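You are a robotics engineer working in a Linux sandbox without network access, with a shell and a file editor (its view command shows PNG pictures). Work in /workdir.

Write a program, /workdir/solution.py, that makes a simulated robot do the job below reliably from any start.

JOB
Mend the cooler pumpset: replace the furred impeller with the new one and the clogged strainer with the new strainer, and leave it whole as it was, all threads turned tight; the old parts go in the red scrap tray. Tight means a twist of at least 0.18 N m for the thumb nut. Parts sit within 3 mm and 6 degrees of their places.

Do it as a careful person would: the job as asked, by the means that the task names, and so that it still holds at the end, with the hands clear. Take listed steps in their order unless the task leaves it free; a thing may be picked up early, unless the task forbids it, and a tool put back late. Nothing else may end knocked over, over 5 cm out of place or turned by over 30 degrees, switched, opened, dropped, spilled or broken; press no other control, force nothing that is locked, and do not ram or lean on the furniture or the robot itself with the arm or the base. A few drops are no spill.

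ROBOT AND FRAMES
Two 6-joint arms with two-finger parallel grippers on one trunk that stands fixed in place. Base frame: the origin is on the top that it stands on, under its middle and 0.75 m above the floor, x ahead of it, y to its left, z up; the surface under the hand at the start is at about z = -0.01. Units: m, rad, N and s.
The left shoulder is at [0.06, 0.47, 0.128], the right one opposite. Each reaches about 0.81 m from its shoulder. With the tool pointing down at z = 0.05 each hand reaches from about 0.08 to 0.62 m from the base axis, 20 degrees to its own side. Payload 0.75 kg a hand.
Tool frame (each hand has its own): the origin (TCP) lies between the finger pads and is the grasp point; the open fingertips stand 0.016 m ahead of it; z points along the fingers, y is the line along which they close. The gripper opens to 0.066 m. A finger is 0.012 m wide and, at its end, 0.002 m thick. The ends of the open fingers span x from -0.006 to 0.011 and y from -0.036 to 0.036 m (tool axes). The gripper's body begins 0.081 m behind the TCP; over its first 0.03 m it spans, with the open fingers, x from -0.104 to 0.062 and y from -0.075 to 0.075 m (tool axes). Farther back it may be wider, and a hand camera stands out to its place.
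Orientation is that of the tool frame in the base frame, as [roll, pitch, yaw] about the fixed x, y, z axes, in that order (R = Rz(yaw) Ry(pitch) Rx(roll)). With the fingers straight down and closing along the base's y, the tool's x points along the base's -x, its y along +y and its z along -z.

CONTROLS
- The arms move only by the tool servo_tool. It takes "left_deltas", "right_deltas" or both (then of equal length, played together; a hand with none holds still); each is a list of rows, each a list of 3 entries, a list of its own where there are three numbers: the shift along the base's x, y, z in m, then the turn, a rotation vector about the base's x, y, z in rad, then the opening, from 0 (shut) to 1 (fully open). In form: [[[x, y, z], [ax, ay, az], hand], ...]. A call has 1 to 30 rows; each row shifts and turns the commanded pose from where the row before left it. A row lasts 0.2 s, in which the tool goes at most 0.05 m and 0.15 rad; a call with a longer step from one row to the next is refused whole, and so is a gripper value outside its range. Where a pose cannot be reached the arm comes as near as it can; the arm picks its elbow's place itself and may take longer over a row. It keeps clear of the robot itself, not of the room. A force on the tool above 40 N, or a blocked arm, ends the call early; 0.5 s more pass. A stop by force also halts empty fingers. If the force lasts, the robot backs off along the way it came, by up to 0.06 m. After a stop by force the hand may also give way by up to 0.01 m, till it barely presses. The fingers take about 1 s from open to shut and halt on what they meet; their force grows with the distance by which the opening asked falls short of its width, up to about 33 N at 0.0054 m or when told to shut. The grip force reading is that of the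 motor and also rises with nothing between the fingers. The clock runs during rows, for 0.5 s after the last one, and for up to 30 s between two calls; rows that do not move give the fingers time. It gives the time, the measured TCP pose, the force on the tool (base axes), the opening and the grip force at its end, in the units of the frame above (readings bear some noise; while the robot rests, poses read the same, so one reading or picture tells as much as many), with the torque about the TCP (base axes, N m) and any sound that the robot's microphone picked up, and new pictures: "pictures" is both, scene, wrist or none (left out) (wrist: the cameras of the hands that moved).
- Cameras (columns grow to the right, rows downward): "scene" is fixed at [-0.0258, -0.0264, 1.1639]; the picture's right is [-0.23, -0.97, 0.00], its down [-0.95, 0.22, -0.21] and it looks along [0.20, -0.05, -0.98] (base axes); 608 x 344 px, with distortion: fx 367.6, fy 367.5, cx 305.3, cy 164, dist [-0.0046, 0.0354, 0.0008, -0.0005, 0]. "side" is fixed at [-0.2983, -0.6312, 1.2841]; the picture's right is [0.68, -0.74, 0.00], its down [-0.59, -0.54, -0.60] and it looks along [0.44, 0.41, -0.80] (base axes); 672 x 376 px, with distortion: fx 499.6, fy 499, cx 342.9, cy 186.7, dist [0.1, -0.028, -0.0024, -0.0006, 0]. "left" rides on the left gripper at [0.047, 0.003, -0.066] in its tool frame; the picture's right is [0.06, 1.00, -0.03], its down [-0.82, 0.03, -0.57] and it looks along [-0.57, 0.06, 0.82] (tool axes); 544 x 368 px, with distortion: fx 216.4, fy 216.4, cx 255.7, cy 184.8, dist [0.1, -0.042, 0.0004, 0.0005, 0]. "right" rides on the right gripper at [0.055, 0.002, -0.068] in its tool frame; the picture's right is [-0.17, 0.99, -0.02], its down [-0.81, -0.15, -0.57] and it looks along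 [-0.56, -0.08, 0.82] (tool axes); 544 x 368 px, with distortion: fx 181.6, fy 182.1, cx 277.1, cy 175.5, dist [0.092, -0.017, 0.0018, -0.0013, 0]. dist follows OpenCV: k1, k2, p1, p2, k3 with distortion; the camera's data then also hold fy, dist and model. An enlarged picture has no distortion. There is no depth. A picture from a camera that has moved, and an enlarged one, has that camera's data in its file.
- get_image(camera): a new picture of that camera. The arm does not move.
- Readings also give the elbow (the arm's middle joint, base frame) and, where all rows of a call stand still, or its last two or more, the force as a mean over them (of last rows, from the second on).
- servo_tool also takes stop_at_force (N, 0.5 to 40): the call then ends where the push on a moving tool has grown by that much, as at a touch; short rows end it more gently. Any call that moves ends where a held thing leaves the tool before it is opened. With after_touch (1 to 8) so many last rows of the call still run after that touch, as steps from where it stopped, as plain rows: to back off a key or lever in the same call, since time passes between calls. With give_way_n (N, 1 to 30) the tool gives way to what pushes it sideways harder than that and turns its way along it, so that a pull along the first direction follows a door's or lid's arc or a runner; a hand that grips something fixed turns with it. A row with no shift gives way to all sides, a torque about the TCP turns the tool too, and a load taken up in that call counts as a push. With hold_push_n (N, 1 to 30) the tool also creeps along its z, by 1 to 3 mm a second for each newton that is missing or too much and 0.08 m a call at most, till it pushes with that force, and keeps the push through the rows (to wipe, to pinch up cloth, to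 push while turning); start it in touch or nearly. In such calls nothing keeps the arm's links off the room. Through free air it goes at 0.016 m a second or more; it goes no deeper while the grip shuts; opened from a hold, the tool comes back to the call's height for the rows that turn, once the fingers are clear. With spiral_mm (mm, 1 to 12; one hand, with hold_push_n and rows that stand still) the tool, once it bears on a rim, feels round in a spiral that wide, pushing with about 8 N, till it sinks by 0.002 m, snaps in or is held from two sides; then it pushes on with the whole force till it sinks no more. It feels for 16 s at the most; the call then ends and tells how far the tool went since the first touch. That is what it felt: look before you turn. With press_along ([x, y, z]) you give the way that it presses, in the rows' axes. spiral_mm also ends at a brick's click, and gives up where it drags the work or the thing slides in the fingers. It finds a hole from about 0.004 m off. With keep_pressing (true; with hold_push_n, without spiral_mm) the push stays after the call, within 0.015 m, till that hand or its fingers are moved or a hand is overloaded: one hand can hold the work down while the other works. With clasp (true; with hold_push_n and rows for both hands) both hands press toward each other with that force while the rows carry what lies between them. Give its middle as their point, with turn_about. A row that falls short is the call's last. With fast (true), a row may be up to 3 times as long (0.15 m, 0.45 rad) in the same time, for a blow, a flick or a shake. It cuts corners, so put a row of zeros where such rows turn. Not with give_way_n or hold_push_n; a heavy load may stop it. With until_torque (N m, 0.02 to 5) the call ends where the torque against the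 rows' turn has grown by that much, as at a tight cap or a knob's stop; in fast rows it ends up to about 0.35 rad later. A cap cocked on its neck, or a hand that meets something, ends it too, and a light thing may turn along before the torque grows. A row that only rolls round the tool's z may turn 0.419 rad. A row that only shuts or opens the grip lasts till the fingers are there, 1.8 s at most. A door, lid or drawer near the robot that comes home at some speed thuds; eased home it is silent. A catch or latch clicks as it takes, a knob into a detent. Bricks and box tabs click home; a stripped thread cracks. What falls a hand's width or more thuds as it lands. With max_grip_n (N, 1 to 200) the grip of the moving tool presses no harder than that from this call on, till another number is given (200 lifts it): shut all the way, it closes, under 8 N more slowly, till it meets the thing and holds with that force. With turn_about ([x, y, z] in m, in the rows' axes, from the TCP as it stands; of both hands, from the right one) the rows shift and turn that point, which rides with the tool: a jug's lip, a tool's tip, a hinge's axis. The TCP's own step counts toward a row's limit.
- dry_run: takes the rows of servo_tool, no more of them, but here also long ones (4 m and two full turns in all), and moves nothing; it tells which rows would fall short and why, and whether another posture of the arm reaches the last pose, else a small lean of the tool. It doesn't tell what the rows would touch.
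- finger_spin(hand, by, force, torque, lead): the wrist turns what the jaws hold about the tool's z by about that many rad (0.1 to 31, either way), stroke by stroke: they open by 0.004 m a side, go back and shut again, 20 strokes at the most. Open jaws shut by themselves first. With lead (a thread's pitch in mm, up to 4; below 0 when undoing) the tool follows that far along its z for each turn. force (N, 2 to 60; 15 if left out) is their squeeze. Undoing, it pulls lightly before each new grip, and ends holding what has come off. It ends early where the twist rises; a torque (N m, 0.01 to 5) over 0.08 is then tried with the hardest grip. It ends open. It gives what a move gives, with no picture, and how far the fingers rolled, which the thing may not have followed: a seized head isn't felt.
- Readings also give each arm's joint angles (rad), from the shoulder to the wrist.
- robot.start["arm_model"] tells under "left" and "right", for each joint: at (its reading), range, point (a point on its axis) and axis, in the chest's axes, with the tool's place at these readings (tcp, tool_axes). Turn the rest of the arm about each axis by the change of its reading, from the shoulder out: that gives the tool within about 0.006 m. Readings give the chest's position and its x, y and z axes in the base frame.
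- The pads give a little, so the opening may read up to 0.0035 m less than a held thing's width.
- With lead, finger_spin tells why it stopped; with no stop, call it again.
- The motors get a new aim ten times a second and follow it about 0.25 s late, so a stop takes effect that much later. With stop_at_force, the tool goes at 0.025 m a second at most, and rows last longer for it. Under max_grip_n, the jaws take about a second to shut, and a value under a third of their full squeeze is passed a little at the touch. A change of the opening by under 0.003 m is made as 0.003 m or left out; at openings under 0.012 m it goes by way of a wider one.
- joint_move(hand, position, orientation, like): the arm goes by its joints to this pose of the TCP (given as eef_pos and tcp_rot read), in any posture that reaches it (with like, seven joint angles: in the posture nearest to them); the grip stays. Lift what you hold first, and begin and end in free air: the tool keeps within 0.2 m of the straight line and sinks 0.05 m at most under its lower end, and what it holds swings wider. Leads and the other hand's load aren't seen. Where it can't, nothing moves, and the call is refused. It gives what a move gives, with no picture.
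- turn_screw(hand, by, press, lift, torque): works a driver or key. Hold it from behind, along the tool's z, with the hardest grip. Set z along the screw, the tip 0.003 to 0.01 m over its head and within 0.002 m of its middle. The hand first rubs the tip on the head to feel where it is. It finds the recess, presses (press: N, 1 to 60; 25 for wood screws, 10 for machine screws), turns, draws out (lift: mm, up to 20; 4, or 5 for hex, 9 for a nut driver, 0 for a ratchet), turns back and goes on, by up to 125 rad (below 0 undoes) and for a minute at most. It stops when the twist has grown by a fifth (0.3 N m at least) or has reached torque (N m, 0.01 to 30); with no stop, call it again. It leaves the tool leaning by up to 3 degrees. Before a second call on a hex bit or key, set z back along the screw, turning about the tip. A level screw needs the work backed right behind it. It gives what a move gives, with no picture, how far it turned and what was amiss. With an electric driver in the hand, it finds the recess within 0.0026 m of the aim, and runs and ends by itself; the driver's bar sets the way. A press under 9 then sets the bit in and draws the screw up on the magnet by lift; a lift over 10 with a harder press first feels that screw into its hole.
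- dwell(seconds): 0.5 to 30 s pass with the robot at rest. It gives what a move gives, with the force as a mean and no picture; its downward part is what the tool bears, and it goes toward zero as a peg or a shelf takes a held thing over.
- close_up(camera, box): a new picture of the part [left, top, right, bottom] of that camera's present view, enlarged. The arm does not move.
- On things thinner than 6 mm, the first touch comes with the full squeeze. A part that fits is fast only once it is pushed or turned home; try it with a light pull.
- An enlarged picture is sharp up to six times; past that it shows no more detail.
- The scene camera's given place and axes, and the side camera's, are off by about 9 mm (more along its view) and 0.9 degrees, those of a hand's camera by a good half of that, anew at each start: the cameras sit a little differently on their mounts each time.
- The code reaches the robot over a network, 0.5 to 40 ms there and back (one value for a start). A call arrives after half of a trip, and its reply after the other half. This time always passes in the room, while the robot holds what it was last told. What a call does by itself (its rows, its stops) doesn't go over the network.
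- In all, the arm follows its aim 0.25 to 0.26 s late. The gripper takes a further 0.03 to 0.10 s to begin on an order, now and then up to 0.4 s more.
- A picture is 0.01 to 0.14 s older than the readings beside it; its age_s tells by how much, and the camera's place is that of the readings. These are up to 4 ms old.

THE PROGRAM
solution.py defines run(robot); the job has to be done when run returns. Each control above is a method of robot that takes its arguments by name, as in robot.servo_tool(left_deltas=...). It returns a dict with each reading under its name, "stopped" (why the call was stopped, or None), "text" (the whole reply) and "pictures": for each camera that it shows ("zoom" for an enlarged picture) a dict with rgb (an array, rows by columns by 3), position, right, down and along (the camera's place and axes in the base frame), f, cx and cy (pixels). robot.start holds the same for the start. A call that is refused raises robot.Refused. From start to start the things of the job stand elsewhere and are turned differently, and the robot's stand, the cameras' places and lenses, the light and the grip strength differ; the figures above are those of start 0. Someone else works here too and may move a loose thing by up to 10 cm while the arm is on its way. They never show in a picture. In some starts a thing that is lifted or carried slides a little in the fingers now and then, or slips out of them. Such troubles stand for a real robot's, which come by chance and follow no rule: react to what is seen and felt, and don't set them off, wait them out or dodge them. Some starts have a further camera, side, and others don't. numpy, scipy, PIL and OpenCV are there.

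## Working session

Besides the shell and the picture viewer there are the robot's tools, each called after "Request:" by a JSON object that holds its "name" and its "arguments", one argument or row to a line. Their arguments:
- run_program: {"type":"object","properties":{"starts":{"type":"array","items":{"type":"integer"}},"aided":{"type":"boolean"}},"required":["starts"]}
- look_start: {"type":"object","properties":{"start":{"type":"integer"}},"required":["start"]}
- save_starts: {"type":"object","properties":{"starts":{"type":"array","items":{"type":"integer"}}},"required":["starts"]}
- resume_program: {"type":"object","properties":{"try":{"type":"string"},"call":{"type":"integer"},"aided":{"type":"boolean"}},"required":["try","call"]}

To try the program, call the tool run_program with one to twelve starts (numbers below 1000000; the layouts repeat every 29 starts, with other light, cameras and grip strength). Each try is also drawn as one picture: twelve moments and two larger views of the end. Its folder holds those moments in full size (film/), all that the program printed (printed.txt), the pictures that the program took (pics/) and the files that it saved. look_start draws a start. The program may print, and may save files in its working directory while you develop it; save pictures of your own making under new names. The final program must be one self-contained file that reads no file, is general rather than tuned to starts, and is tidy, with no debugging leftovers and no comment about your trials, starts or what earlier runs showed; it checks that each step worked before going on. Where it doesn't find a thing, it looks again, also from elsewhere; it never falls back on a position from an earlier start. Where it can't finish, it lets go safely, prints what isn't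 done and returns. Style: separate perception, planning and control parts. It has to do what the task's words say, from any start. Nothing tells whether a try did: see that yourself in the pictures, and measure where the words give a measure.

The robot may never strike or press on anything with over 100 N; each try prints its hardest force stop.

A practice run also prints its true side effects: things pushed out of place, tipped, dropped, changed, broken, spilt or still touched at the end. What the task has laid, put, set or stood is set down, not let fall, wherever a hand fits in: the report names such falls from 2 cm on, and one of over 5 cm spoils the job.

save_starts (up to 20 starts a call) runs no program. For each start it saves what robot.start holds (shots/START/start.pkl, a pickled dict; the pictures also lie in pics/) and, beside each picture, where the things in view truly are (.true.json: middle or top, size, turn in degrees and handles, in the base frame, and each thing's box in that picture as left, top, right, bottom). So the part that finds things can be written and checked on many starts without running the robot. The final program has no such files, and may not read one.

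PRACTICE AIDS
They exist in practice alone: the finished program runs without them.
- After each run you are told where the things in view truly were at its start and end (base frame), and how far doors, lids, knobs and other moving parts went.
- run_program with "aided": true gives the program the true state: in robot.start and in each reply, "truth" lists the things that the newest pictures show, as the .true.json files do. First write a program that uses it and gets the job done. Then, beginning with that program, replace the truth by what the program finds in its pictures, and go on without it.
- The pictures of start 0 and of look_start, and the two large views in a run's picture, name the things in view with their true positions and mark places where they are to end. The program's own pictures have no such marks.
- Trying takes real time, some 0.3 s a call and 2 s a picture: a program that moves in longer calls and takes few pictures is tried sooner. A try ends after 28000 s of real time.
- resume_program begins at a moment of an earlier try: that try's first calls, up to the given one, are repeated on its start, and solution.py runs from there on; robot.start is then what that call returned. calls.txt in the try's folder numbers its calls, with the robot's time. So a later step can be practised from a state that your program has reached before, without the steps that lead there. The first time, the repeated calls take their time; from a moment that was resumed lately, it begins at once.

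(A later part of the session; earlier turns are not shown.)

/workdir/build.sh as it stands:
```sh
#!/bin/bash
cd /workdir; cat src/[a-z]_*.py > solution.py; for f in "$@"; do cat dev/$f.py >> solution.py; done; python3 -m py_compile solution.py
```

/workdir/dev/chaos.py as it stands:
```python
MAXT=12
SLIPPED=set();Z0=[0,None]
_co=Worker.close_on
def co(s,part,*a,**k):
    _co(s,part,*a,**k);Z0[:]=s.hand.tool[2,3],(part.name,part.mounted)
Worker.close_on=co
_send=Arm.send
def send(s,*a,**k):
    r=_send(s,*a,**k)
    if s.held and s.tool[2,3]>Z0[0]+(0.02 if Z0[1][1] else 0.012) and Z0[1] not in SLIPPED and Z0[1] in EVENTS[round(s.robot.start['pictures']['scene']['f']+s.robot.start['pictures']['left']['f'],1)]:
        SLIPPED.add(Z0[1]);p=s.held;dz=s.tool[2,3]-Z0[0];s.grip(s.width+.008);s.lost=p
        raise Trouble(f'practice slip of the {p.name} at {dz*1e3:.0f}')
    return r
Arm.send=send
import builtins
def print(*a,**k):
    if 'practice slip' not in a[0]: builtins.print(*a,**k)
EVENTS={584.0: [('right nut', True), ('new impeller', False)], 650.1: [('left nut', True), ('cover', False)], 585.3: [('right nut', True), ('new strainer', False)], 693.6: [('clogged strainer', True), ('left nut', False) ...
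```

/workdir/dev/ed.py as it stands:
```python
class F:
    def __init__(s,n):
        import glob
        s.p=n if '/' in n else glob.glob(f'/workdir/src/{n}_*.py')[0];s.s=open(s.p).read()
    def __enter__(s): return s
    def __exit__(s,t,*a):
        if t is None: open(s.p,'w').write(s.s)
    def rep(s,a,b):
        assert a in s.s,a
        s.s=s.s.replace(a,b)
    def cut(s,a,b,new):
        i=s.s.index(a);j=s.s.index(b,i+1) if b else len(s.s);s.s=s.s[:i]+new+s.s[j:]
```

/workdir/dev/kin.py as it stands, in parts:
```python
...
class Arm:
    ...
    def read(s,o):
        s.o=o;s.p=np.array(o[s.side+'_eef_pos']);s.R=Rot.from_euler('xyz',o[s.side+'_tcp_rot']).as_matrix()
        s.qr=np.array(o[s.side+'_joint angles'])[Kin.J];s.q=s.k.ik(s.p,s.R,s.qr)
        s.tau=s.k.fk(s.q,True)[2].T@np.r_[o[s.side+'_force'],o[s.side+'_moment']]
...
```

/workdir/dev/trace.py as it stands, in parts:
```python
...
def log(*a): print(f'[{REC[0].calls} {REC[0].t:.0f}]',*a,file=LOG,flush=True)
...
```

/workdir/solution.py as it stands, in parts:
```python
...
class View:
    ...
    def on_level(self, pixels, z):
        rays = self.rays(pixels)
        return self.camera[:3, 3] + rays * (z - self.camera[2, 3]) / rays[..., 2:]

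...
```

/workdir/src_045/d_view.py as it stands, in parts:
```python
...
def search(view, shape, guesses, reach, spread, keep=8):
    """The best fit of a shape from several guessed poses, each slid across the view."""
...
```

```bash
cd /workdir && ./build.sh && python3 - <<'E'
import ast,re,collections
s=open('solution.py').read()
t=ast.parse(s)
words=collections.Counter(re.findall(r'[A-Za-z_][A-Za-z_0-9]*',s))
names=set()
for n in ast.walk(t):
    if isinstance(n,(ast.FunctionDef,ast.ClassDef)): names.add(n.name)
    elif isinstance(n,ast.Name) and isinstance(n.ctx,ast.Store): names.add(n.id)
    elif isinstance(n,ast.Attribute) and isinstance(n.ctx,ast.Store): names.add(n.attr)
    elif isinstance(n,ast.alias): names.add(n.asname or n.name)
print([n for n in names if words[n]<2])
# unused args / locals
for n in ast.walk(t):
    if isinstance(n,ast.FunctionDef):
        loads={m.id for m in ast.walk(n) if isinstance(m,ast.Name) and isinstance(m.ctx,ast.Load)}
        stores={m.id for m in ast.walk(n) if isinstance(m,ast.Name) and isinstance(m.ctx,ast.Store)}|{a.arg for a in n.args.args}
        u=stores-loads-{'_','self'}
        if u: print(n.name,u)
print(max(map(len,s.splitlines())), len(s.splitlines()))
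print(re.findall(r'open\(|pickle|truth|print\(',s))
E
tail -8 solution.py; grep -h 'twist\|effort' runs/045_start116/log.txt | tail -5; ls runs/045_start116
```

```text
['on_level']
119 2100
['print(', 'print(', 'print(']


def run(robot):
    job = Job(robot)
    steps = job.steps()
    while steps and job.attempt(*steps[0]):
        steps.pop(0)
    print("Not done: " + "; ".join(step[0] for step in steps) + "." if steps else "The pumpset is mended.")
[1179 1584] roll -2.702 cmd -2.703 twist -0.05 False
[1187 1592] roll -2.413 cmd -2.392 twist 0.22 False
[1188 1593] roll -2.355 cmd -2.332 twist 0.25 False
[1189 1594] roll -2.298 cmd -2.272 twist 0.32 False
[1190 1595] roll -2.240 cmd -2.212 twist 0.39 False
calls.txt
ck0.pkl
ck1.pkl
ck10.pkl
ck11.pkl
ck12.pkl
ck13.pkl
ck2.pkl
ck3.pkl
ck4.pkl
ck5.pkl
ck6.pkl
ck7.pkl
ck8.pkl
ck9.pkl
film
film.png
log.txt
pics
printed.txt
solution.py
trace.pkl
v0004.jpg
v0008.jpg
v0009.jpg
v0010.jpg
v0011.jpg
v0014.jpg
v0016.jpg
v0018.jpg
v0020.jpg
v0021.jpg
v0025.jpg
v0027.jpg
v0029.jpg
v0030.jpg
v0031.jpg
v0032.jpg
v0033.jpg
v0034.jpg
v0038.jpg
v0040.jpg
v0052.jpg
v0063.jpg
v0078.jpg
v0090.jpg
v0096.jpg
v0110.jpg
v0123.jpg
v0127.jpg
v0130.jpg
v0148.jpg
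v0150.jpg
v0151.jpg
v0155.jpg
v0157.jpg
v0169.jpg
v0183.jpg
v0197.jpg
v0210.jpg
v0225.jpg
v0240.jpg
v0257.jpg
v0273.jpg
v0289.jpg
v0303.jpg
v0315.jpg
v0320.jpg
v0322.jpg
v0338.jpg
v0340.jpg
v0341.jpg
v0345.jpg
v0348.jpg
v0358.jpg
v0362.jpg
v0363.jpg
v0366.jpg
v0368.jpg
v0370.jpg
v0385.jpg
v0387.jpg
v0388.jpg
v0389.jpg
v0390.jpg
v0391.jpg
v0394.jpg
v0396.jpg
v0412.jpg
v0414.jpg
v0430.jpg
v0432.jpg
v0433.jpg
v0434.jpg
v0435.jpg
v0436.jpg
v0440.jpg
v0443.jpg
v0457.jpg
v0459.jpg
v0461.jpg
v0463.jpg
v0479.jpg
v0481.jpg
v0482.jpg
v0483.jpg
v0484.jpg
v0485.jpg
v0486.jpg
v0489.jpg
v0492.jpg
v0500.jpg
v0502.jpg
v0504.jpg
v0506.jpg
v0512.jpg
v0516.jpg
v0523.jpg
v0527.jpg
v0529.jpg
v0530.jpg
v0531.jpg
v0534.jpg
v0536.jpg
v0543.jpg
v0545.jpg
v0547.jpg
v0550.jpg
v0554.jpg
v0559.jpg
v0565.jpg
v0586.jpg
v0590.jpg
v0592.jpg
v0593.jpg
v0594.jpg
v0597.jpg
v0599.jpg
v0607.jpg
v0609.jpg
v0611.jpg
v0616.jpg
v0619.jpg
v0627.jpg
v0631.jpg
v0633.jpg
v0634.jpg
v0635.jpg
v0639.jpg
v0642.jpg
v0648.jpg
v0651.jpg
v0653.jpg
v0659.jpg
v0665.jpg
v0669.jpg
v0671.jpg
v0674.jpg
v0676.jpg
v0680.jpg
v0684.jpg
v0688.jpg
v0690.jpg
v0705.jpg
v0719.jpg
v0733.jpg
v0747.jpg
v0761.jpg
v0774.jpg
v0804.jpg
v0837.jpg
v0856.jpg
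v0858.jpg
v0859.jpg
v0860.jpg
v0864.jpg
v0871.jpg
v0872.jpg
v0873.jpg
v0874.jpg
v0875.jpg
v0879.jpg
v0883.jpg
v0888.jpg
v0891.jpg
v0907.jpg
v0909.jpg
v0910.jpg
v0911.jpg
v0914.jpg
v0916.jpg
v0922.jpg
v0924.jpg
v0942.jpg
v0945.jpg
v0946.jpg
v0947.jpg
v0951.jpg
v0953.jpg
v0959.jpg
v0961.jpg
v0979.jpg
v0982.jpg
v0983.jpg
v0984.jpg
v0988.jpg
v0991.jpg
v0999.jpg
v1001.jpg
v1003.jpg
v1006.jpg
v1010.jpg
v1014.jpg
v1018.jpg
v1021.jpg
v1024.jpg
v1039.jpg
v1054.jpg
v1071.jpg
v1089.jpg
v1105.jpg
v1117.jpg
v1147.jpg
v1180.jpg
v1194.jpg
v1197.jpg
v1198.jpg
v1199.jpg
v1200.jpg
v1201.jpg
v1202.jpg
```

```bash
cd /workdir && grep -rn on_level src dev/debug.py dev/trace.py dev/chaos.py; for d in runs/045_start*; do echo -n "$d: "; python3 - $d <<'E'
import sys,re
L=open(sys.argv[1]+'/log.txt').read().splitlines()
out=[];cur=[]
for l in L:
    m=re.search(r'twist (-?[\d.]+)',l)
    if m and 'roll' in l: cur.append(float(m.group(1)))
    elif '== ' in l or 'STEP' in l:
        if cur: out.append(cur[-3:]); cur=[]
if cur: out.append(cur[-3:])
print(out)
E
done; df -h /workdir | tail -1
```

```text
src/d_view.py:66:    def on_level(self, pixels, z):
runs/045_start116: [[-0.0, -0.05, 0.07], [-0.03, 0.04, -0.02], [-0.03, 0.04, -0.03], [0.28, 0.31, 0.4], [0.25, 0.32, 0.39]]
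runs/045_start117: [[0.06, -0.02, 0.04], [-0.07, 0.04, -0.05], [-0.09, 0.03, -0.07], [0.11, 0.36, 0.4], [0.23, 0.28, 0.36]]
runs/045_start118: [[0.04, -0.04, -0.01], [-0.01, 0.05, -0.04], [-0.08, 0.03, 0.02], [0.26, 0.28, 0.38], [0.3, 0.33, 0.4]]
runs/045_start119: [[-0.02, 0.01, 0.02], [-0.01, 0.05, -0.05], [-0.1, 0.04, -0.03], [-0.05, -0.04, 0.01], [0.34, 0.35, 0.42], [0.32, 0.34, 0.41]]
runs/045_start120: [[0.04, -0.03, 0.03], [-0.09, 0.03, -0.04], [0.01, 0.0, -0.03], [0.35, 0.36, 0.38], [0.26, 0.29, 0.37]]
runs/045_start121: [[0.01, -0.03, 0.07], [-0.06, -0.0, -0.0], [-0.04, -0.02, -0.03], [-0.04, -0.12, 0.01], [0.1, 0.47, 0.46], [0.08, 0.36, 0.43]]
runs/045_start122: [[0.03, -0.04, 0.02], [-0.05, -0.01, -0.01], [-0.08, 0.03, 0.01], [0.05, 0.35, 0.43], [0.15, 0.42, 0.43]]
runs/045_start123: [[0.05, -0.0, 0.02], [-0.06, 0.06, -0.03], [-0.05, 0.07, -0.01], [-0.22, -0.69, 0.06], [0.34, 0.34, 0.37], [0.35, 0.35, 0.42]]
runs/045_start125: [[0.02, -0.03, 0.01], [-0.08, 0.03, -0.01], [-0.03, 0.03, -0.01], [0.17, 0.47, 0.4], [0.3, 0.19, 0.38]]
runs/045_start126: [[0.04, 0.0, 0.01], [-0.06, 0.05, -0.01], [-0.07, 0.04, -0.03], [0.05, 0.46, 0.54], [0.33, 0.27, 0.38]]
runs/045_start127: [[0.04, -0.05, 0.02], [-0.03, 0.01, -0.01], [-0.02, 0.01, -0.04], [0.37, 0.34, 0.38], [0.27, 0.36, 0.39]]
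runs/045_start128: [[0.03, -0.03, 0.01], [-0.1, 0.05, -0.03], [-0.05, 0.04, -0.02], [0.08, 0.34, 0.43], [0.33, 0.36, 0.44]]
/dev/vda        252G   13G   69G  16% /
```

```bash
cd /workdir && PYTHONPATH=dev python3 - <<'E'
from ed import F
with F('d') as f:
    f.rep('''    def on_level(self, pixels, z):
        rays = self.rays(pixels)
        return self.camera[:3, 3] + rays * (z - self.camera[2, 3]) / rays[..., 2:]

''','')
E
./build.sh && grep -c on_level solution.py; cp solution.py solution_final_046.py; ls runs | sed 's/.*start//' | grep -E '^[0-9]+' | sed 's/[^0-9].*//' | sort -n | uniq | tr '\n' ' '
```

```text
0
0 1 2 3 4 5 6 7 8 9 10 11 12 13 14 15 16 17 18 19 20 21 22 23 24 29 30 31 32 33 34 35 36 37 39 40 41 42 43 47 59 60 63 66 68 69 70 71 72 95 116 117 118 119 120 121 122 123 125 126 127 128 
```

Request:
{"name": "run_program", "arguments": {
  "starts": [25,26,27,28,129,130,131,132,133,134,135,136],
  "aided": false
}}

```text
start 25: the program ran to its end; ended at 1222 s after 952 calls; force stops 0; side effects: none; picture: runs/046_start25/film.png
truly, at the start (base frame, m): new impeller middle [0.356, -0.233, 0.015], turned 120.0 degrees; pump cover middle [0.226, -0.096, 0.144], turned -94.0 degrees; new strainer middle [0.284, -0.386, 0.017], turned -123.0 degrees; thumb nut middle [0.229, -0.043, 0.169], turned 121.0 degrees; thumb nut middle [0.222, -0.149, 0.169], turned 121.0 degrees; clogged strainer middle [0.226, -0.096, 0.157], turned -94.0 degrees; red scrap tray top [0.201, 0.271, 0.003], turned -78.0 degrees; cooler pumpset leaflet middle [0.526, -0.335, 0.135], turned -93.0 degrees; red scrap tray middle [0.201, 0.271, 0.015], turned -78.0 degrees; peg block middle [0.192, -0.49, 0.013], turned -88.0 degrees
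truly, at the end (base frame, m): new impeller middle [0.226, -0.096, 0.132], turned -94.0 degrees; pump cover middle [0.227, -0.096, 0.144], turned -94.0 degrees; new strainer middle [0.227, -0.096, 0.157], turned 86.0 degrees; thumb nut middle [0.229, -0.043, 0.167], turned 168.0 degrees; thumb nut middle [0.222, -0.149, 0.167], turned -5.0 degrees; furred impeller middle [0.178, 0.222, 0.019], turned 58.0 degrees; clogged strainer middle [0.211, 0.287, 0.021], turned 140.0 degrees; red scrap tray top [0.202, 0.271, 0.003], turned -78.0 degrees; peg block middle [0.192, -0.49, 0.013], turned -88.0 degrees; cooler pumpset leaflet middle [0.526, -0.335, 0.135], turned -93.0 degrees; red scrap tray middle [0.202, 0.271, 0.015], turned -78.0 degrees
Trying to fit the new strainer: the new strainer is not where it was.
The pumpset is mended.

start 26: the program ran to its end; ended at 1218 s after 915 calls; force stops 0; side effects: none; picture: runs/046_start26/film.png
truly, at the start (base frame, m): new impeller middle [0.31, -0.257, 0.012], turned -2.0 degrees; pump cover middle [0.314, -0.04, 0.136], turned -88.0 degrees; new strainer middle [0.448, -0.229, 0.014], turned 89.0 degrees; thumb nut middle [0.312, 0.011, 0.161], turned 138.0 degrees; thumb nut middle [0.315, -0.091, 0.159], turned -88.0 degrees; clogged strainer middle [0.314, -0.04, 0.149], turned -88.0 degrees; red scrap tray top [0.262, 0.216, 0.001], turned -61.0 degrees; peg block middle [0.32, -0.414, 0.019], turned -73.0 degrees; cooler pumpset leaflet middle [0.63, -0.251, 0.139], turned -92.0 degrees; red scrap tray middle [0.262, 0.216, 0.013], turned -61.0 degrees
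truly, at the end (base frame, m): new impeller middle [0.314, -0.039, 0.125], turned 91.0 degrees; pump cover middle [0.314, -0.04, 0.136], turned -89.0 degrees; new strainer middle [0.314, -0.041, 0.149], turned -88.0 degrees; thumb nut middle [0.312, 0.011, 0.159], turned 157.0 degrees; thumb nut middle [0.315, -0.091, 0.159], turned -50.0 degrees; furred impeller middle [0.257, 0.165, 0.016], turned 117.0 degrees; clogged strainer middle [0.259, 0.239, 0.018], turned 154.0 degrees; red scrap tray top [0.262, 0.216, 0.001], turned -61.0 degrees; peg block middle [0.32, -0.414, 0.019], turned -73.0 degrees; red scrap tray middle [0.262, 0.216, 0.013], turned -61.0 degrees
Trying to fit the new strainer: the new strainer is not where it was.
The pumpset is mended.

start 27: the program ran to its end; ended at 1194 s after 918 calls; force stops 0; side effects: none; picture: runs/046_start27/film.png
truly, at the start (base frame, m): new impeller middle [0.112, -0.147, 0.01], turned 151.0 degrees; pump cover middle [0.253, 0.013, 0.134], turned -90.0 degrees; new strainer middle [0.232, -0.243, 0.012], turned -176.0 degrees; thumb nut middle [0.253, 0.064, 0.157], turned -90.0 degrees; thumb nut middle [0.253, -0.038, 0.157], turned -90.0 degrees; clogged strainer middle [0.253, 0.013, 0.146], turned -90.0 degrees; red scrap tray top [0.252, 0.335, -0.001], turned -111.0 degrees; cooler pumpset leaflet middle [0.548, -0.214, 0.132], turned -98.0 degrees; red scrap tray middle [0.252, 0.335, 0.009], turned -111.0 degrees; peg block middle [0.253, -0.37, 0.017], turned -69.0 degrees
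truly, at the end (base frame, m): new impeller middle [0.253, 0.013, 0.123], turned -152.0 degrees; pump cover middle [0.253, 0.012, 0.134], turned -91.0 degrees; new strainer middle [0.253, 0.012, 0.146], turned 89.0 degrees; thumb nut middle [0.253, 0.064, 0.157], turned -90.0 degrees; thumb nut middle [0.253, -0.038, 0.157], turned 27.0 degrees; furred impeller middle [0.209, 0.3, 0.014], turned 113.0 degrees; clogged strainer middle [0.266, 0.342, 0.016], turned 106.0 degrees; red scrap tray top [0.253, 0.335, -0.001], turned -111.0 degrees; peg block middle [0.253, -0.37, 0.017], turned -69.0 degrees; red scrap tray middle [0.253, 0.335, 0.009], turned -111.0 degrees; cooler pumpset leaflet middle [0.548, -0.214, 0.132], turned -98.0 degrees
The pumpset is mended.

start 28: the program ran to its end; ended at 1297 s after 1010 calls; force stops 0; side effects: none; picture: runs/046_start28/film.png
truly, at the start (base frame, m): new impeller middle [0.441, -0.058, 0.014], turned -134.0 degrees; pump cover middle [0.297, -0.025, 0.132], turned -87.0 degrees; new strainer middle [0.232, -0.243, 0.015], turned 125.0 degrees; thumb nut middle [0.294, 0.024, 0.155], turned 12.0 degrees; thumb nut middle [0.3, -0.074, 0.153], turned -87.0 degrees; clogged strainer middle [0.297, -0.025, 0.144], turned -87.0 degrees; red scrap tray top [0.379, 0.327, 0.003], turned -118.0 degrees; red scrap tray middle [0.379, 0.327, 0.014], turned -118.0 degrees; peg block middle [0.241, -0.405, 0.02], turned -112.0 degrees
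truly, at the end (base frame, m): new impeller middle [0.297, -0.025, 0.121], turned 155.0 degrees; pump cover middle [0.297, -0.024, 0.132], turned -87.0 degrees; new strainer middle [0.297, -0.024, 0.144], turned 93.0 degrees; thumb nut middle [0.294, 0.024, 0.153], turned 49.0 degrees; thumb nut middle [0.3, -0.073, 0.153], turned 55.0 degrees; furred impeller middle [0.423, 0.356, 0.018], turned -162.0 degrees; clogged strainer middle [0.362, 0.314, 0.019], turned 101.0 degrees; red scrap tray top [0.379, 0.327, 0.003], turned -118.0 degrees; peg block middle [0.241, -0.405, 0.02], turned -112.0 degrees; red scrap tray middle [0.379, 0.327, 0.014], turned -118.0 degrees; cooler pumpset leaflet middle [0.632, -0.311, 0.139], turned -87.0 degrees
The pumpset is mended.

start 129: the program ran to its end; ended at 1337 s after 964 calls; force stops 0; side effects: none; picture: runs/046_start129/film.png
truly, at the start (base frame, m): new impeller middle [0.272, 0.009, 0.013], turned 11.0 degrees; pump cover middle [0.178, 0.066, 0.146], turned -92.0 degrees; new strainer middle [0.267, -0.2, 0.015], turned 146.0 degrees; thumb nut middle [0.179, 0.121, 0.17], turned -92.0 degrees; thumb nut middle [0.176, 0.011, 0.171], turned -7.0 degrees; clogged strainer middle [0.178, 0.066, 0.159], turned -92.0 degrees; red scrap tray top [0.325, 0.27, 0.001], turned -143.0 degrees; red scrap tray middle [0.325, 0.27, 0.011], turned -143.0 degrees; cooler pumpset leaflet middle [0.462, -0.237, 0.123], turned -93.0 degrees; peg block middle [0.058, -0.316, 0.01], turned -145.0 degrees
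truly, at the end (base frame, m): new impeller middle [0.178, 0.066, 0.134], turned 149.0 degrees; pump cover middle [0.178, 0.066, 0.146], turned -92.0 degrees; new strainer middle [0.178, 0.067, 0.159], turned -91.0 degrees; thumb nut middle [0.179, 0.121, 0.17], turned 42.0 degrees; thumb nut middle [0.176, 0.011, 0.17], turned -122.0 degrees; furred impeller middle [0.387, 0.27, 0.017], turned -10.0 degrees; clogged strainer middle [0.305, 0.267, 0.019], turned -105.0 degrees; red scrap tray top [0.325, 0.269, 0.001], turned -143.0 degrees; red scrap tray middle [0.325, 0.269, 0.011], turned -143.0 degrees; cooler pumpset leaflet middle [0.462, -0.237, 0.123], turned -93.0 degrees; peg block middle [0.058, -0.316, 0.01], turned -145.0 degrees
The pumpset is mended.

start 130: the program ran to its end; ended at 1318 s after 997 calls; force stops 0; side effects: none; picture: runs/046_start130/film.png
truly, at the start (base frame, m): new impeller middle [0.243, -0.177, 0.013], turned 111.0 degrees; pump cover middle [0.329, -0.075, 0.137], turned -90.0 degrees; new strainer middle [0.383, -0.244, 0.015], turned 79.0 degrees; thumb nut middle [0.329, -0.024, 0.162], turned 115.0 degrees; thumb nut middle [0.33, -0.126, 0.162], turned 145.0 degrees; clogged strainer middle [0.329, -0.075, 0.15], turned -90.0 degrees; red scrap tray top [0.196, 0.243, 0.001], turned -116.0 degrees; red scrap tray middle [0.196, 0.243, 0.012], turned -116.0 degrees; peg block middle [0.285, -0.493, 0.019], turned -84.0 degrees
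truly, at the end (base frame, m): new impeller middle [0.329, -0.075, 0.126], turned -93.0 degrees; pump cover middle [0.33, -0.074, 0.137], turned -90.0 degrees; new strainer middle [0.33, -0.075, 0.15], turned -90.0 degrees; thumb nut middle [0.329, -0.024, 0.16], turned 146.0 degrees; thumb nut middle [0.33, -0.126, 0.16], turned -74.0 degrees; furred impeller middle [0.182, 0.293, 0.017], turned 110.0 degrees; clogged strainer middle [0.202, 0.226, 0.019], turned -155.0 degrees; red scrap tray top [0.196, 0.242, 0.001], turned -116.0 degrees; peg block middle [0.285, -0.493, 0.019], turned -84.0 degrees; red scrap tray middle [0.196, 0.242, 0.012], turned -116.0 degrees
Trying to scrap the clogged strainer: the clogged strainer has been moved.
Trying to fit the new strainer: the new strainer is not where it was.
The pumpset is mended.

start 131: the program ran to its end; ended at 1355 s after 1048 calls; force stops 0; side effects: none; picture: runs/046_start131/film.png
truly, at the start (base frame, m): new impeller middle [0.188, -0.169, 0.016], turned 122.0 degrees; pump cover middle [0.332, -0.049, 0.151], turned -97.0 degrees; new strainer middle [0.363, -0.294, 0.018], turned 31.0 degrees; thumb nut middle [0.339, 0.006, 0.176], turned 0.0 degrees; thumb nut middle [0.326, -0.104, 0.177], turned 88.0 degrees; clogged strainer middle [0.332, -0.049, 0.164], turned -97.0 degrees; red scrap tray top [0.422, 0.28, 0.003], turned -103.0 degrees; red scrap tray middle [0.422, 0.28, 0.015], turned -103.0 degrees; peg block middle [0.196, -0.414, 0.013], turned -66.0 degrees; cooler pumpset leaflet middle [0.622, -0.284, 0.128], turned -102.0 degrees
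truly, at the end (base frame, m): new impeller middle [0.332, -0.049, 0.138], turned -160.0 degrees; pump cover middle [0.333, -0.049, 0.151], turned -97.0 degrees; new strainer middle [0.333, -0.048, 0.164], turned 83.0 degrees; thumb nut middle [0.339, 0.006, 0.175], turned 76.0 degrees; thumb nut middle [0.326, -0.104, 0.175], turned 160.0 degrees; furred impeller middle [0.402, 0.337, 0.02], turned -102.0 degrees; clogged strainer middle [0.428, 0.262, 0.022], turned -143.0 degrees; red scrap tray top [0.422, 0.28, 0.003], turned -103.0 degrees; peg block middle [0.196, -0.414, 0.013], turned -66.0 degrees; red scrap tray middle [0.422, 0.28, 0.015], turned -103.0 degrees
The pumpset is mended.

start 132: the program ran to its end; ended at 1127 s after 881 calls; force stops 0; side effects: none; picture: runs/046_start132/film.png
truly, at the start (base frame, m): new impeller middle [0.181, -0.141, 0.008], turned -109.0 degrees; pump cover middle [0.281, -0.032, 0.137], turned -84.0 degrees; new strainer middle [0.41, -0.144, 0.01], turned -77.0 degrees; thumb nut middle [0.276, 0.021, 0.162], turned 148.0 degrees; thumb nut middle [0.286, -0.085, 0.161], turned 86.0 degrees; clogged strainer middle [0.281, -0.032, 0.15], turned -84.0 degrees; red scrap tray top [0.285, 0.195, -0.003], turned -77.0 degrees; red scrap tray middle [0.285, 0.195, 0.007], turned -77.0 degrees
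truly, at the end (base frame, m): new impeller middle [0.281, -0.032, 0.125], turned 155.0 degrees; pump cover middle [0.282, -0.031, 0.137], turned -84.0 degrees; new strainer middle [0.281, -0.031, 0.15], turned 95.0 degrees; thumb nut middle [0.276, 0.021, 0.16], turned 168.0 degrees; thumb nut middle [0.286, -0.085, 0.16], turned 80.0 degrees; furred impeller middle [0.308, 0.251, 0.012], turned 146.0 degrees; clogged strainer middle [0.275, 0.174, 0.014], turned 137.0 degrees; red scrap tray top [0.285, 0.195, -0.003], turned -77.0 degrees; peg block middle [0.296, -0.454, 0.006], turned -45.0 degrees; red scrap tray middle [0.285, 0.195, 0.007], turned -77.0 degrees; cooler pumpset leaflet middle [0.631, -0.303, 0.129], turned -81.0 degrees
The pumpset is mended.

start 133: the program ran to its end; ended at 1188 s after 925 calls; force stops 1, the hardest at 40 N; side effects: none; picture: runs/046_start133/film.png
truly, at the start (base frame, m): new impeller middle [0.398, 0.054, 0.015], turned -176.0 degrees; pump cover middle [0.283, -0.016, 0.137], turned -83.0 degrees; new strainer middle [0.37, -0.306, 0.017], turned 87.0 degrees; thumb nut middle [0.277, 0.034, 0.16], turned -162.0 degrees; thumb nut middle [0.288, -0.066, 0.16], turned -83.0 degrees; clogged strainer middle [0.283, -0.016, 0.149], turned -83.0 degrees; red scrap tray top [0.359, 0.267, 0.003], turned -70.0 degrees; red scrap tray middle [0.359, 0.267, 0.013], turned -70.0 degrees; peg block middle [0.223, -0.395, 0.021], turned -68.0 degrees; cooler pumpset leaflet middle [0.6, -0.317, 0.139], turned -86.0 degrees
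truly, at the end (base frame, m): new impeller middle [0.283, -0.016, 0.126], turned -24.0 degrees; pump cover middle [0.282, -0.016, 0.137], turned -84.0 degrees; new strainer middle [0.283, -0.015, 0.149], turned -83.0 degrees; thumb nut middle [0.277, 0.034, 0.16], turned 106.0 degrees; thumb nut middle [0.288, -0.066, 0.16], turned -147.0 degrees; furred impeller middle [0.316, 0.298, 0.018], turned 22.0 degrees; clogged strainer middle [0.376, 0.257, 0.02], turned 75.0 degrees; red scrap tray top [0.36, 0.267, 0.003], turned -70.0 degrees; peg block middle [0.223, -0.395, 0.021], turned -68.0 degrees; red scrap tray middle [0.36, 0.267, 0.013], turned -70.0 degrees; cooler pumpset leaflet middle [0.6, -0.317, 0.139], turned -86.0 degrees
The pumpset is mended.

start 134: the program ran to its end; ended at 1306 s after 984 calls; force stops 0; side effects: none; picture: runs/046_start134/film.png
truly, at the start (base frame, m): new impeller middle [0.449, -0.284, 0.007], turned 168.0 degrees; pump cover middle [0.309, -0.078, 0.132], turned -88.0 degrees; new strainer middle [0.372, -0.346, 0.009], turned -97.0 degrees; thumb nut middle [0.307, -0.027, 0.156], turned -179.0 degrees; thumb nut middle [0.311, -0.13, 0.156], turned 74.0 degrees; clogged strainer middle [0.309, -0.078, 0.145], turned -88.0 degrees; red scrap tray top [0.24, 0.26, -0.004], turned -118.0 degrees; peg block middle [0.233, -0.43, 0.004], turned -95.0 degrees; cooler pumpset leaflet middle [0.635, -0.299, 0.117], turned -95.0 degrees; red scrap tray middle [0.24, 0.26, 0.007], turned -118.0 degrees
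truly, at the end (base frame, m): new impeller middle [0.309, -0.078, 0.121], turned -29.0 degrees; pump cover middle [0.308, -0.077, 0.132], turned -88.0 degrees; new strainer middle [0.308, -0.077, 0.145], turned 92.0 degrees; thumb nut middle [0.307, -0.027, 0.155], turned 55.0 degrees; thumb nut middle [0.311, -0.13, 0.155], turned -127.0 degrees; furred impeller middle [0.289, 0.281, 0.011], turned -119.0 degrees; clogged strainer middle [0.223, 0.253, 0.013], turned -81.0 degrees; red scrap tray top [0.24, 0.26, -0.004], turned -118.0 degrees; peg block middle [0.233, -0.43, 0.004], turned -95.0 degrees; red scrap tray middle [0.24, 0.26, 0.007], turned -118.0 degrees
Trying to fit the new strainer: the new strainer is not where it was.
The pumpset is mended.

start 135: the program ran to its end; ended at 1273 s after 983 calls; force stops 0; side effects: none; picture: runs/046_start135/film.png
truly, at the start (base frame, m): new impeller middle [0.068, -0.185, 0.01], turned -27.0 degrees; pump cover middle [0.303, -0.053, 0.139], turned -89.0 degrees; new strainer middle [0.348, -0.222, 0.012], turned -41.0 degrees; thumb nut middle [0.303, 0.0, 0.164], turned 178.0 degrees; thumb nut middle [0.304, -0.106, 0.162], turned -89.0 degrees; clogged strainer middle [0.303, -0.053, 0.152], turned -89.0 degrees; red scrap tray top [0.18, 0.223, -0.002], turned -92.0 degrees; cooler pumpset leaflet middle [0.594, -0.267, 0.137], turned -96.0 degrees; peg block middle [0.291, -0.459, 0.007], turned -115.0 degrees; red scrap tray middle [0.18, 0.223, 0.009], turned -92.0 degrees
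truly, at the end (base frame, m): new impeller middle [0.303, -0.053, 0.127], turned 91.0 degrees; pump cover middle [0.303, -0.053, 0.139], turned -89.0 degrees; new strainer middle [0.303, -0.052, 0.152], turned -90.0 degrees; thumb nut middle [0.303, 0.0, 0.162], turned 41.0 degrees; thumb nut middle [0.304, -0.106, 0.162], turned -147.0 degrees; furred impeller middle [0.15, 0.179, 0.014], turned 179.0 degrees; clogged strainer middle [0.189, 0.24, 0.016], turned 132.0 degrees; red scrap tray top [0.18, 0.223, -0.002], turned -92.0 degrees; peg block middle [0.291, -0.459, 0.007], turned -115.0 degrees; red scrap tray middle [0.18, 0.223, 0.009], turned -92.0 degrees; cooler pumpset leaflet middle [0.594, -0.267, 0.137], turned -96.0 degrees
Trying to take off the left nut: the left nut slipped from the fingers.
The pumpset is mended.

start 136: the program ran to its end; ended at 1273 s after 954 calls; force stops 0; side effects: none; picture: runs/046_start136/film.png
truly, at the start (base frame, m): new impeller middle [0.236, -0.015, 0.012], turned 96.0 degrees; pump cover middle [0.329, 0.006, 0.13], turned -93.0 degrees; new strainer middle [0.179, -0.179, 0.014], turned 93.0 degrees; thumb nut middle [0.332, 0.054, 0.151], turned -93.0 degrees; thumb nut middle [0.327, -0.043, 0.151], turned -93.0 degrees; clogged strainer middle [0.329, 0.006, 0.142], turned -93.0 degrees; red scrap tray top [0.398, 0.3, 0.001], turned -117.0 degrees; red scrap tray middle [0.398, 0.3, 0.012], turned -117.0 degrees; cooler pumpset leaflet middle [0.519, -0.297, 0.129], turned -107.0 degrees; peg block middle [0.278, -0.391, 0.009], turned -48.0 degrees
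truly, at the end (base frame, m): new impeller middle [0.329, 0.006, 0.119], turned 90.0 degrees; pump cover middle [0.33, 0.005, 0.13], turned -93.0 degrees; new strainer middle [0.329, 0.005, 0.142], turned 87.0 degrees; thumb nut middle [0.332, 0.054, 0.151], turned 157.0 degrees; thumb nut middle [0.327, -0.043, 0.151], turned 99.0 degrees; furred impeller middle [0.447, 0.325, 0.016], turned 106.0 degrees; clogged strainer middle [0.38, 0.291, 0.018], turned 101.0 degrees; red scrap tray top [0.398, 0.3, 0.001], turned -117.0 degrees; peg block middle [0.278, -0.391, 0.009], turned -48.0 degrees; red scrap tray middle [0.398, 0.3, 0.012], turned -117.0 degrees; cooler pumpset leaflet middle [0.519, -0.297, 0.129], turned -107.0 degrees
Trying to fit the new impeller: the new impeller is not where it was.
The pumpset is mended.
```

View /workdir/runs/046_start135/film.png

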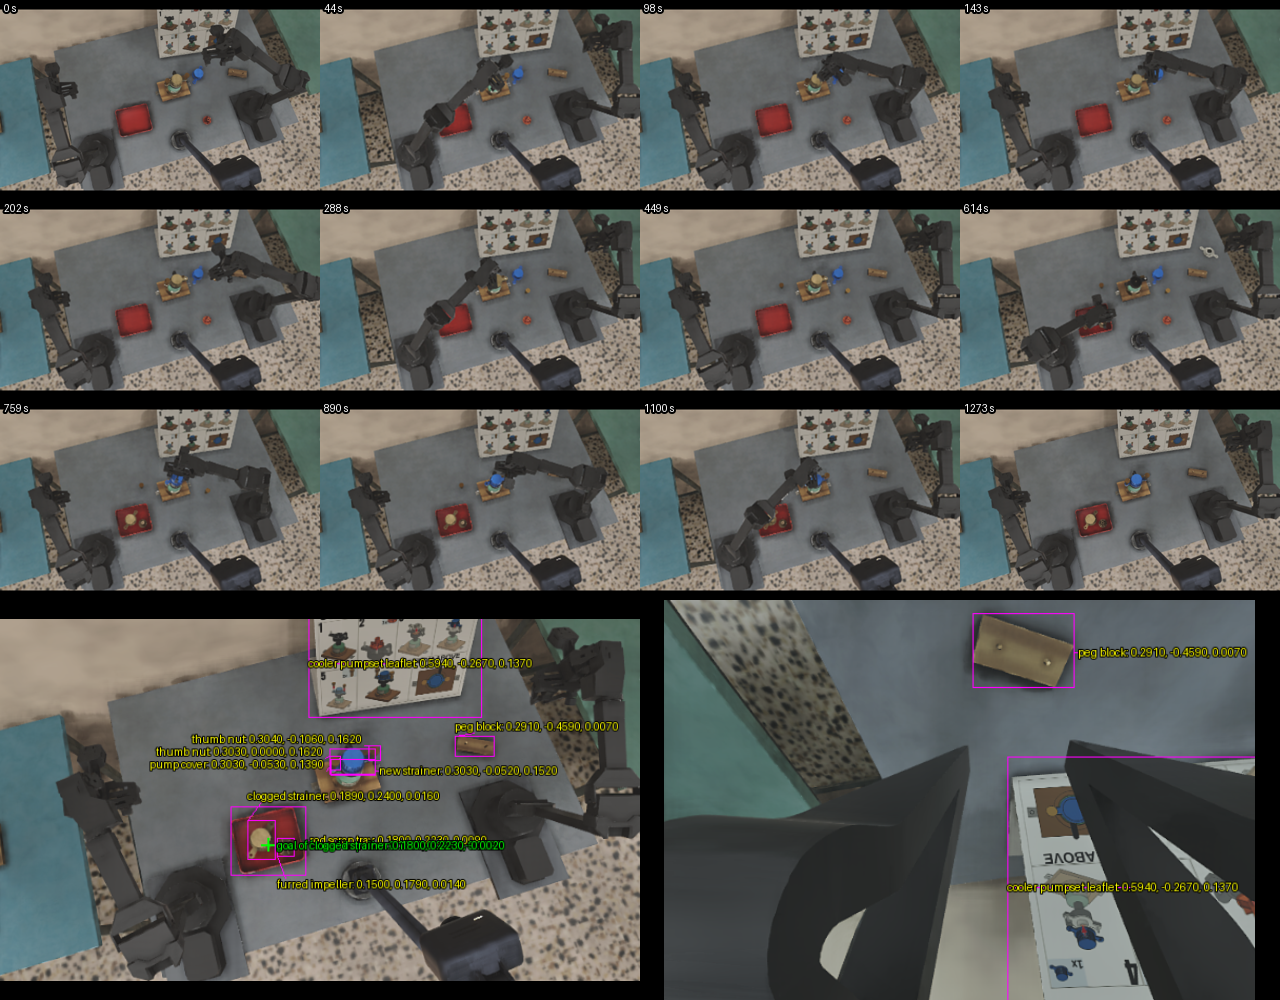

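```bash
cd /workdir && ls runs/046_start135; ls runs/046_start135/pics | wc -l; tail -22 runs/046_start135/calls.txt | cut -c1-330; echo; grep -n -i 'stop' runs/046_start133/calls.txt | cut -c1-400 | head
```

```text
calls.txt
film
film.png
pics
printed.txt
solution.py
362
962 1251.0 s servo_tool
963 1252.1 s servo_tool
964 1253.2 s servo_tool
965 1254.3 s servo_tool
966 1255.5 s servo_tool
967 1256.6 s servo_tool
968 1257.7 s servo_tool
969 1258.8 s servo_tool
970 1259.9 s servo_tool
971 1261.2 s servo_tool
972 1262.3 s servo_tool
973 1263.3 s servo_tool
974 1264.6 s servo_tool
975 1266.3 s servo_tool
976 1266.3 s close_up
977 1272.0 s servo_tool
978 1272.0 s close_up
979 1272.0 s close_up
980 1272.3 s close_up
981 1273.1 s close_up
982 1273.1 s close_up
983 1273.3 s close_up
```

```bash
cd /workdir && ls runs/046_start135/film; ls runs/046_start135/pics | grep png | sed -n 20,80p | tr '\n' ' '; grep close_up runs/046_start135/calls.txt | awk '{printf "%d:%s(%s) ", NR,$1,$2}' | cut -c1-1600
python3 - <<'E'
import glob,cv2,numpy as np
ims=[]
for s in [25,26,27,28,129,130,131,132,133,134,135,136]:
    f=sorted(glob.glob(f'runs/046_start{s}/film/*'))
    f=[x for x in f if 'end' not in x] or f
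    im=cv2.imread(f[-1]); im=cv2.resize(im,(608,344))[0:330,60:560].copy()
    cv2.putText(im,str(s),(5,25),0,0.9,(0,255,255),2); ims.append(im)
cv2.imwrite('/tmp/ends.png',np.vstack([np.hstack(ims[i:i+3]) for i in range(0,12,3)]))
E
```

```text
00_0s.png
01_44s.png
02_98s.png
03_143s.png
04_202s.png
05_288s.png
06_449s.png
07_614s.png
08_759s.png
09_890s.png
10_1100s.png
11_1273s.png
040_zoom.png 041_zoom.png 042_zoom.png 047_zoom.png 049_zoom.png 064_zoom.png 079_zoom.png 093_zoom.png 1015_zoom.png 1035_zoom.png 1037_zoom.png 1038_zoom.png 1039_zoom.png 1040_zoom.png 1041_zoom.png 1042_zoom.png 109_zoom.png 125_zoom.png 142_zoom.png 152_zoom.png 156_zoom.png 160_zoom.png 174_zoom.png 176_zoom.png 177_zoom.png 182_zoom.png 184_zoom.png 198_zoom.png 217_zoom.png 233_zoom.png 249_zoom.png 258_zoom.png 264_zoom.png 271_zoom.png 274_zoom.png 278_zoom.png 279_zoom.png 284_zoom.png 286_zoom.png 299_zoom.png 309_zoom.png 314_zoom.png 317_zoom.png 332_zoom.png 334_zoom.png 335_zoom.png 340_zoom.png 342_zoom.png 352_zoom.png 358_zoom.png 359_zoom.png 362_zoom.png 364_zoom.png 366_zoom.png 382_zoom.png 384_zoom.png 385_zoom.png 386_zoom.png 387_zoom.png 388_zoom.png 391_zoom.png 1:4(4.2) 2:8(10.2) 3:9(10.4) 4:10(10.4) 5:11(10.7) 6:14(19.5) 7:16(25.6) 8:18(27.8) 9:20(30.5) 10:21(31.0) 11:25(44.0) 12:27(50.1) 13:29(56.1) 14:30(56.1) 15:31(56.4) 16:32(57.0) 17:33(57.9) 18:34(57.9) 19:38(67.8) 20:40(69.3) 21:52(86.7) 22:64(104.3) 23:76(121.7) 24:90(140.9) 25:103(159.2) 26:118(179.3) 27:127(190.6) 28:131(194.1) 29:134(204.3) 30:147(216.9) 31:149(222.3) 32:150(222.3) 33:154(235.4) 34:156(237.0) 35:169(255.2) 36:186(277.7) 37:201(298.0) 38:216(319.0) 39:224(329.3) 40:230(334.4) 41:236(347.3) 42:238(356.4) 43:242(369.5) 44:243(369.5) 45:247(382.6) 46:249(384.2) 47:261(402.0) 48:271(414.3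) 49:276(418.7) 50:278(426.0) 51:293(440.7) 52:295(446.4) 53:296(446.4) 54:300(460.6) 55:302(462.1) 56:312(471.2) 57:317(475.2) 58:318(475.2) 59:321(483.6) 60:323(485.7) 61:325(487.6) 62:340(502.1) 63:342(507.0) 64:343(507.0) 65:344(507.3) 66:345(508.0) 67:346(508.0) 68:349(515.3) 69:351(516.5) 70:370(534.1) 71:372(541.0) 72:384(553.0) 73:386(556.9) 74:387(556.9) 75:388(557.2) 76:389(557.9) 77:390(557.9) 78:394(569.7) 79:399(573.8) 80:415(590.2) 81:417(595.5) 82:419(597.6) 83:421(599.6) 84:436(614.1) 85:438(619.9) 86:439(619.9) 87:440(620.1) 88:441(620.6) 89:442(620.6) 90:443(620.9) 91:447(634.9) 92:449(636.3) 93:455(641.9) 94:458(651.8) 95:460(653.2) 96:463(655.1) 97:470(660.6) 98:476(666.5) 99:480(669.4) 100:490(679.2) 101:494(683.3) 102:496(688.6) 103:497(688.6) 104:498(688.9) 105:501(695.8) 106:503(697.2) 107:510(703.9) 108:512(710.5) 109:514(712.3) 110:518(715.1) 111:522(717.9) 112:531(725.4) 113:535(729.4) 114:537(734.9) 115:538(734.9) 116:539(735.2) 117:542(742.9) 11
```

View /tmp/ends.png

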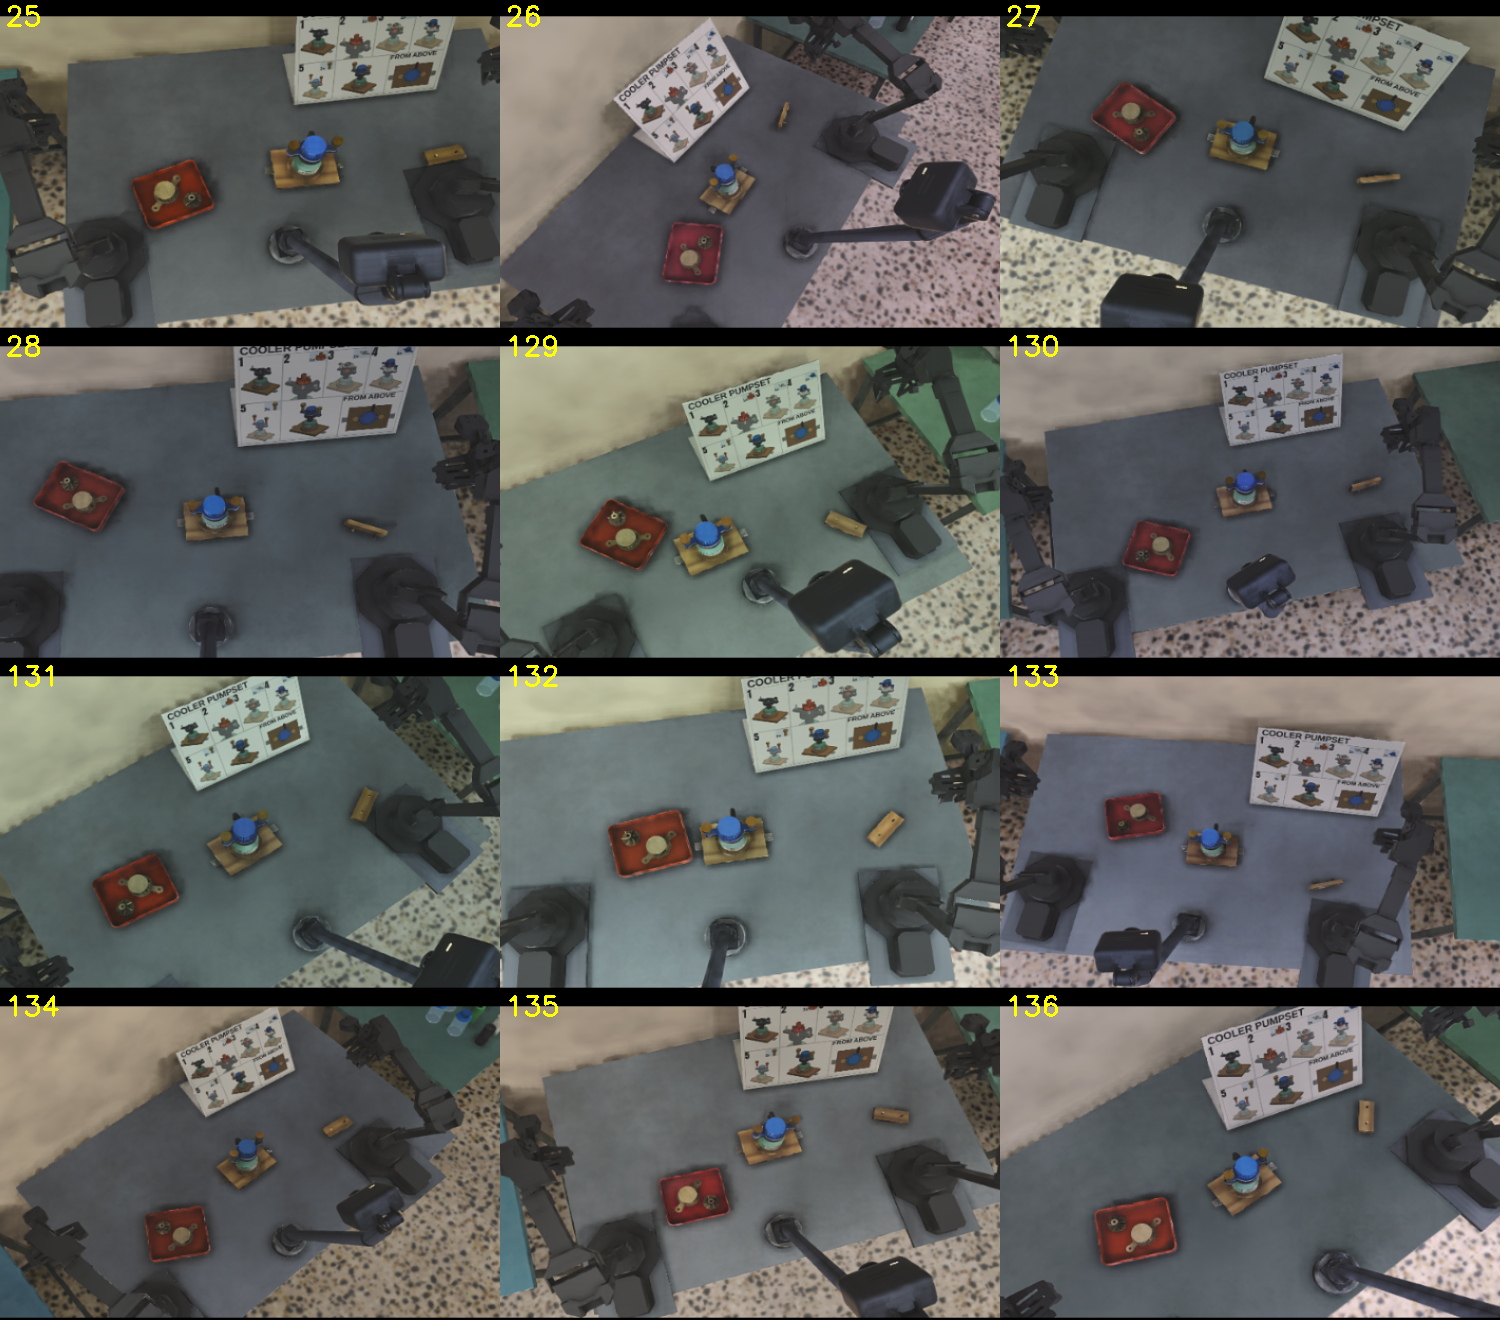

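```bash
cd /workdir && python3 - <<'E'
import cv2,numpy as np
ims=[]
for n in [258,264,271,274,278,279]:
    im=cv2.resize(cv2.imread(f'runs/046_start135/pics/{n}_zoom.png'),(500,338)); cv2.putText(im,str(n),(5,25),0,0.9,(0,255,255),2); ims.append(im)
cv2.imwrite('/tmp/m.png',np.vstack([np.hstack(ims[:3]),np.hstack(ims[3:])]))
E
cmp solution.py runs/046_start135/solution.py && echo identical
```

```text
identical
```

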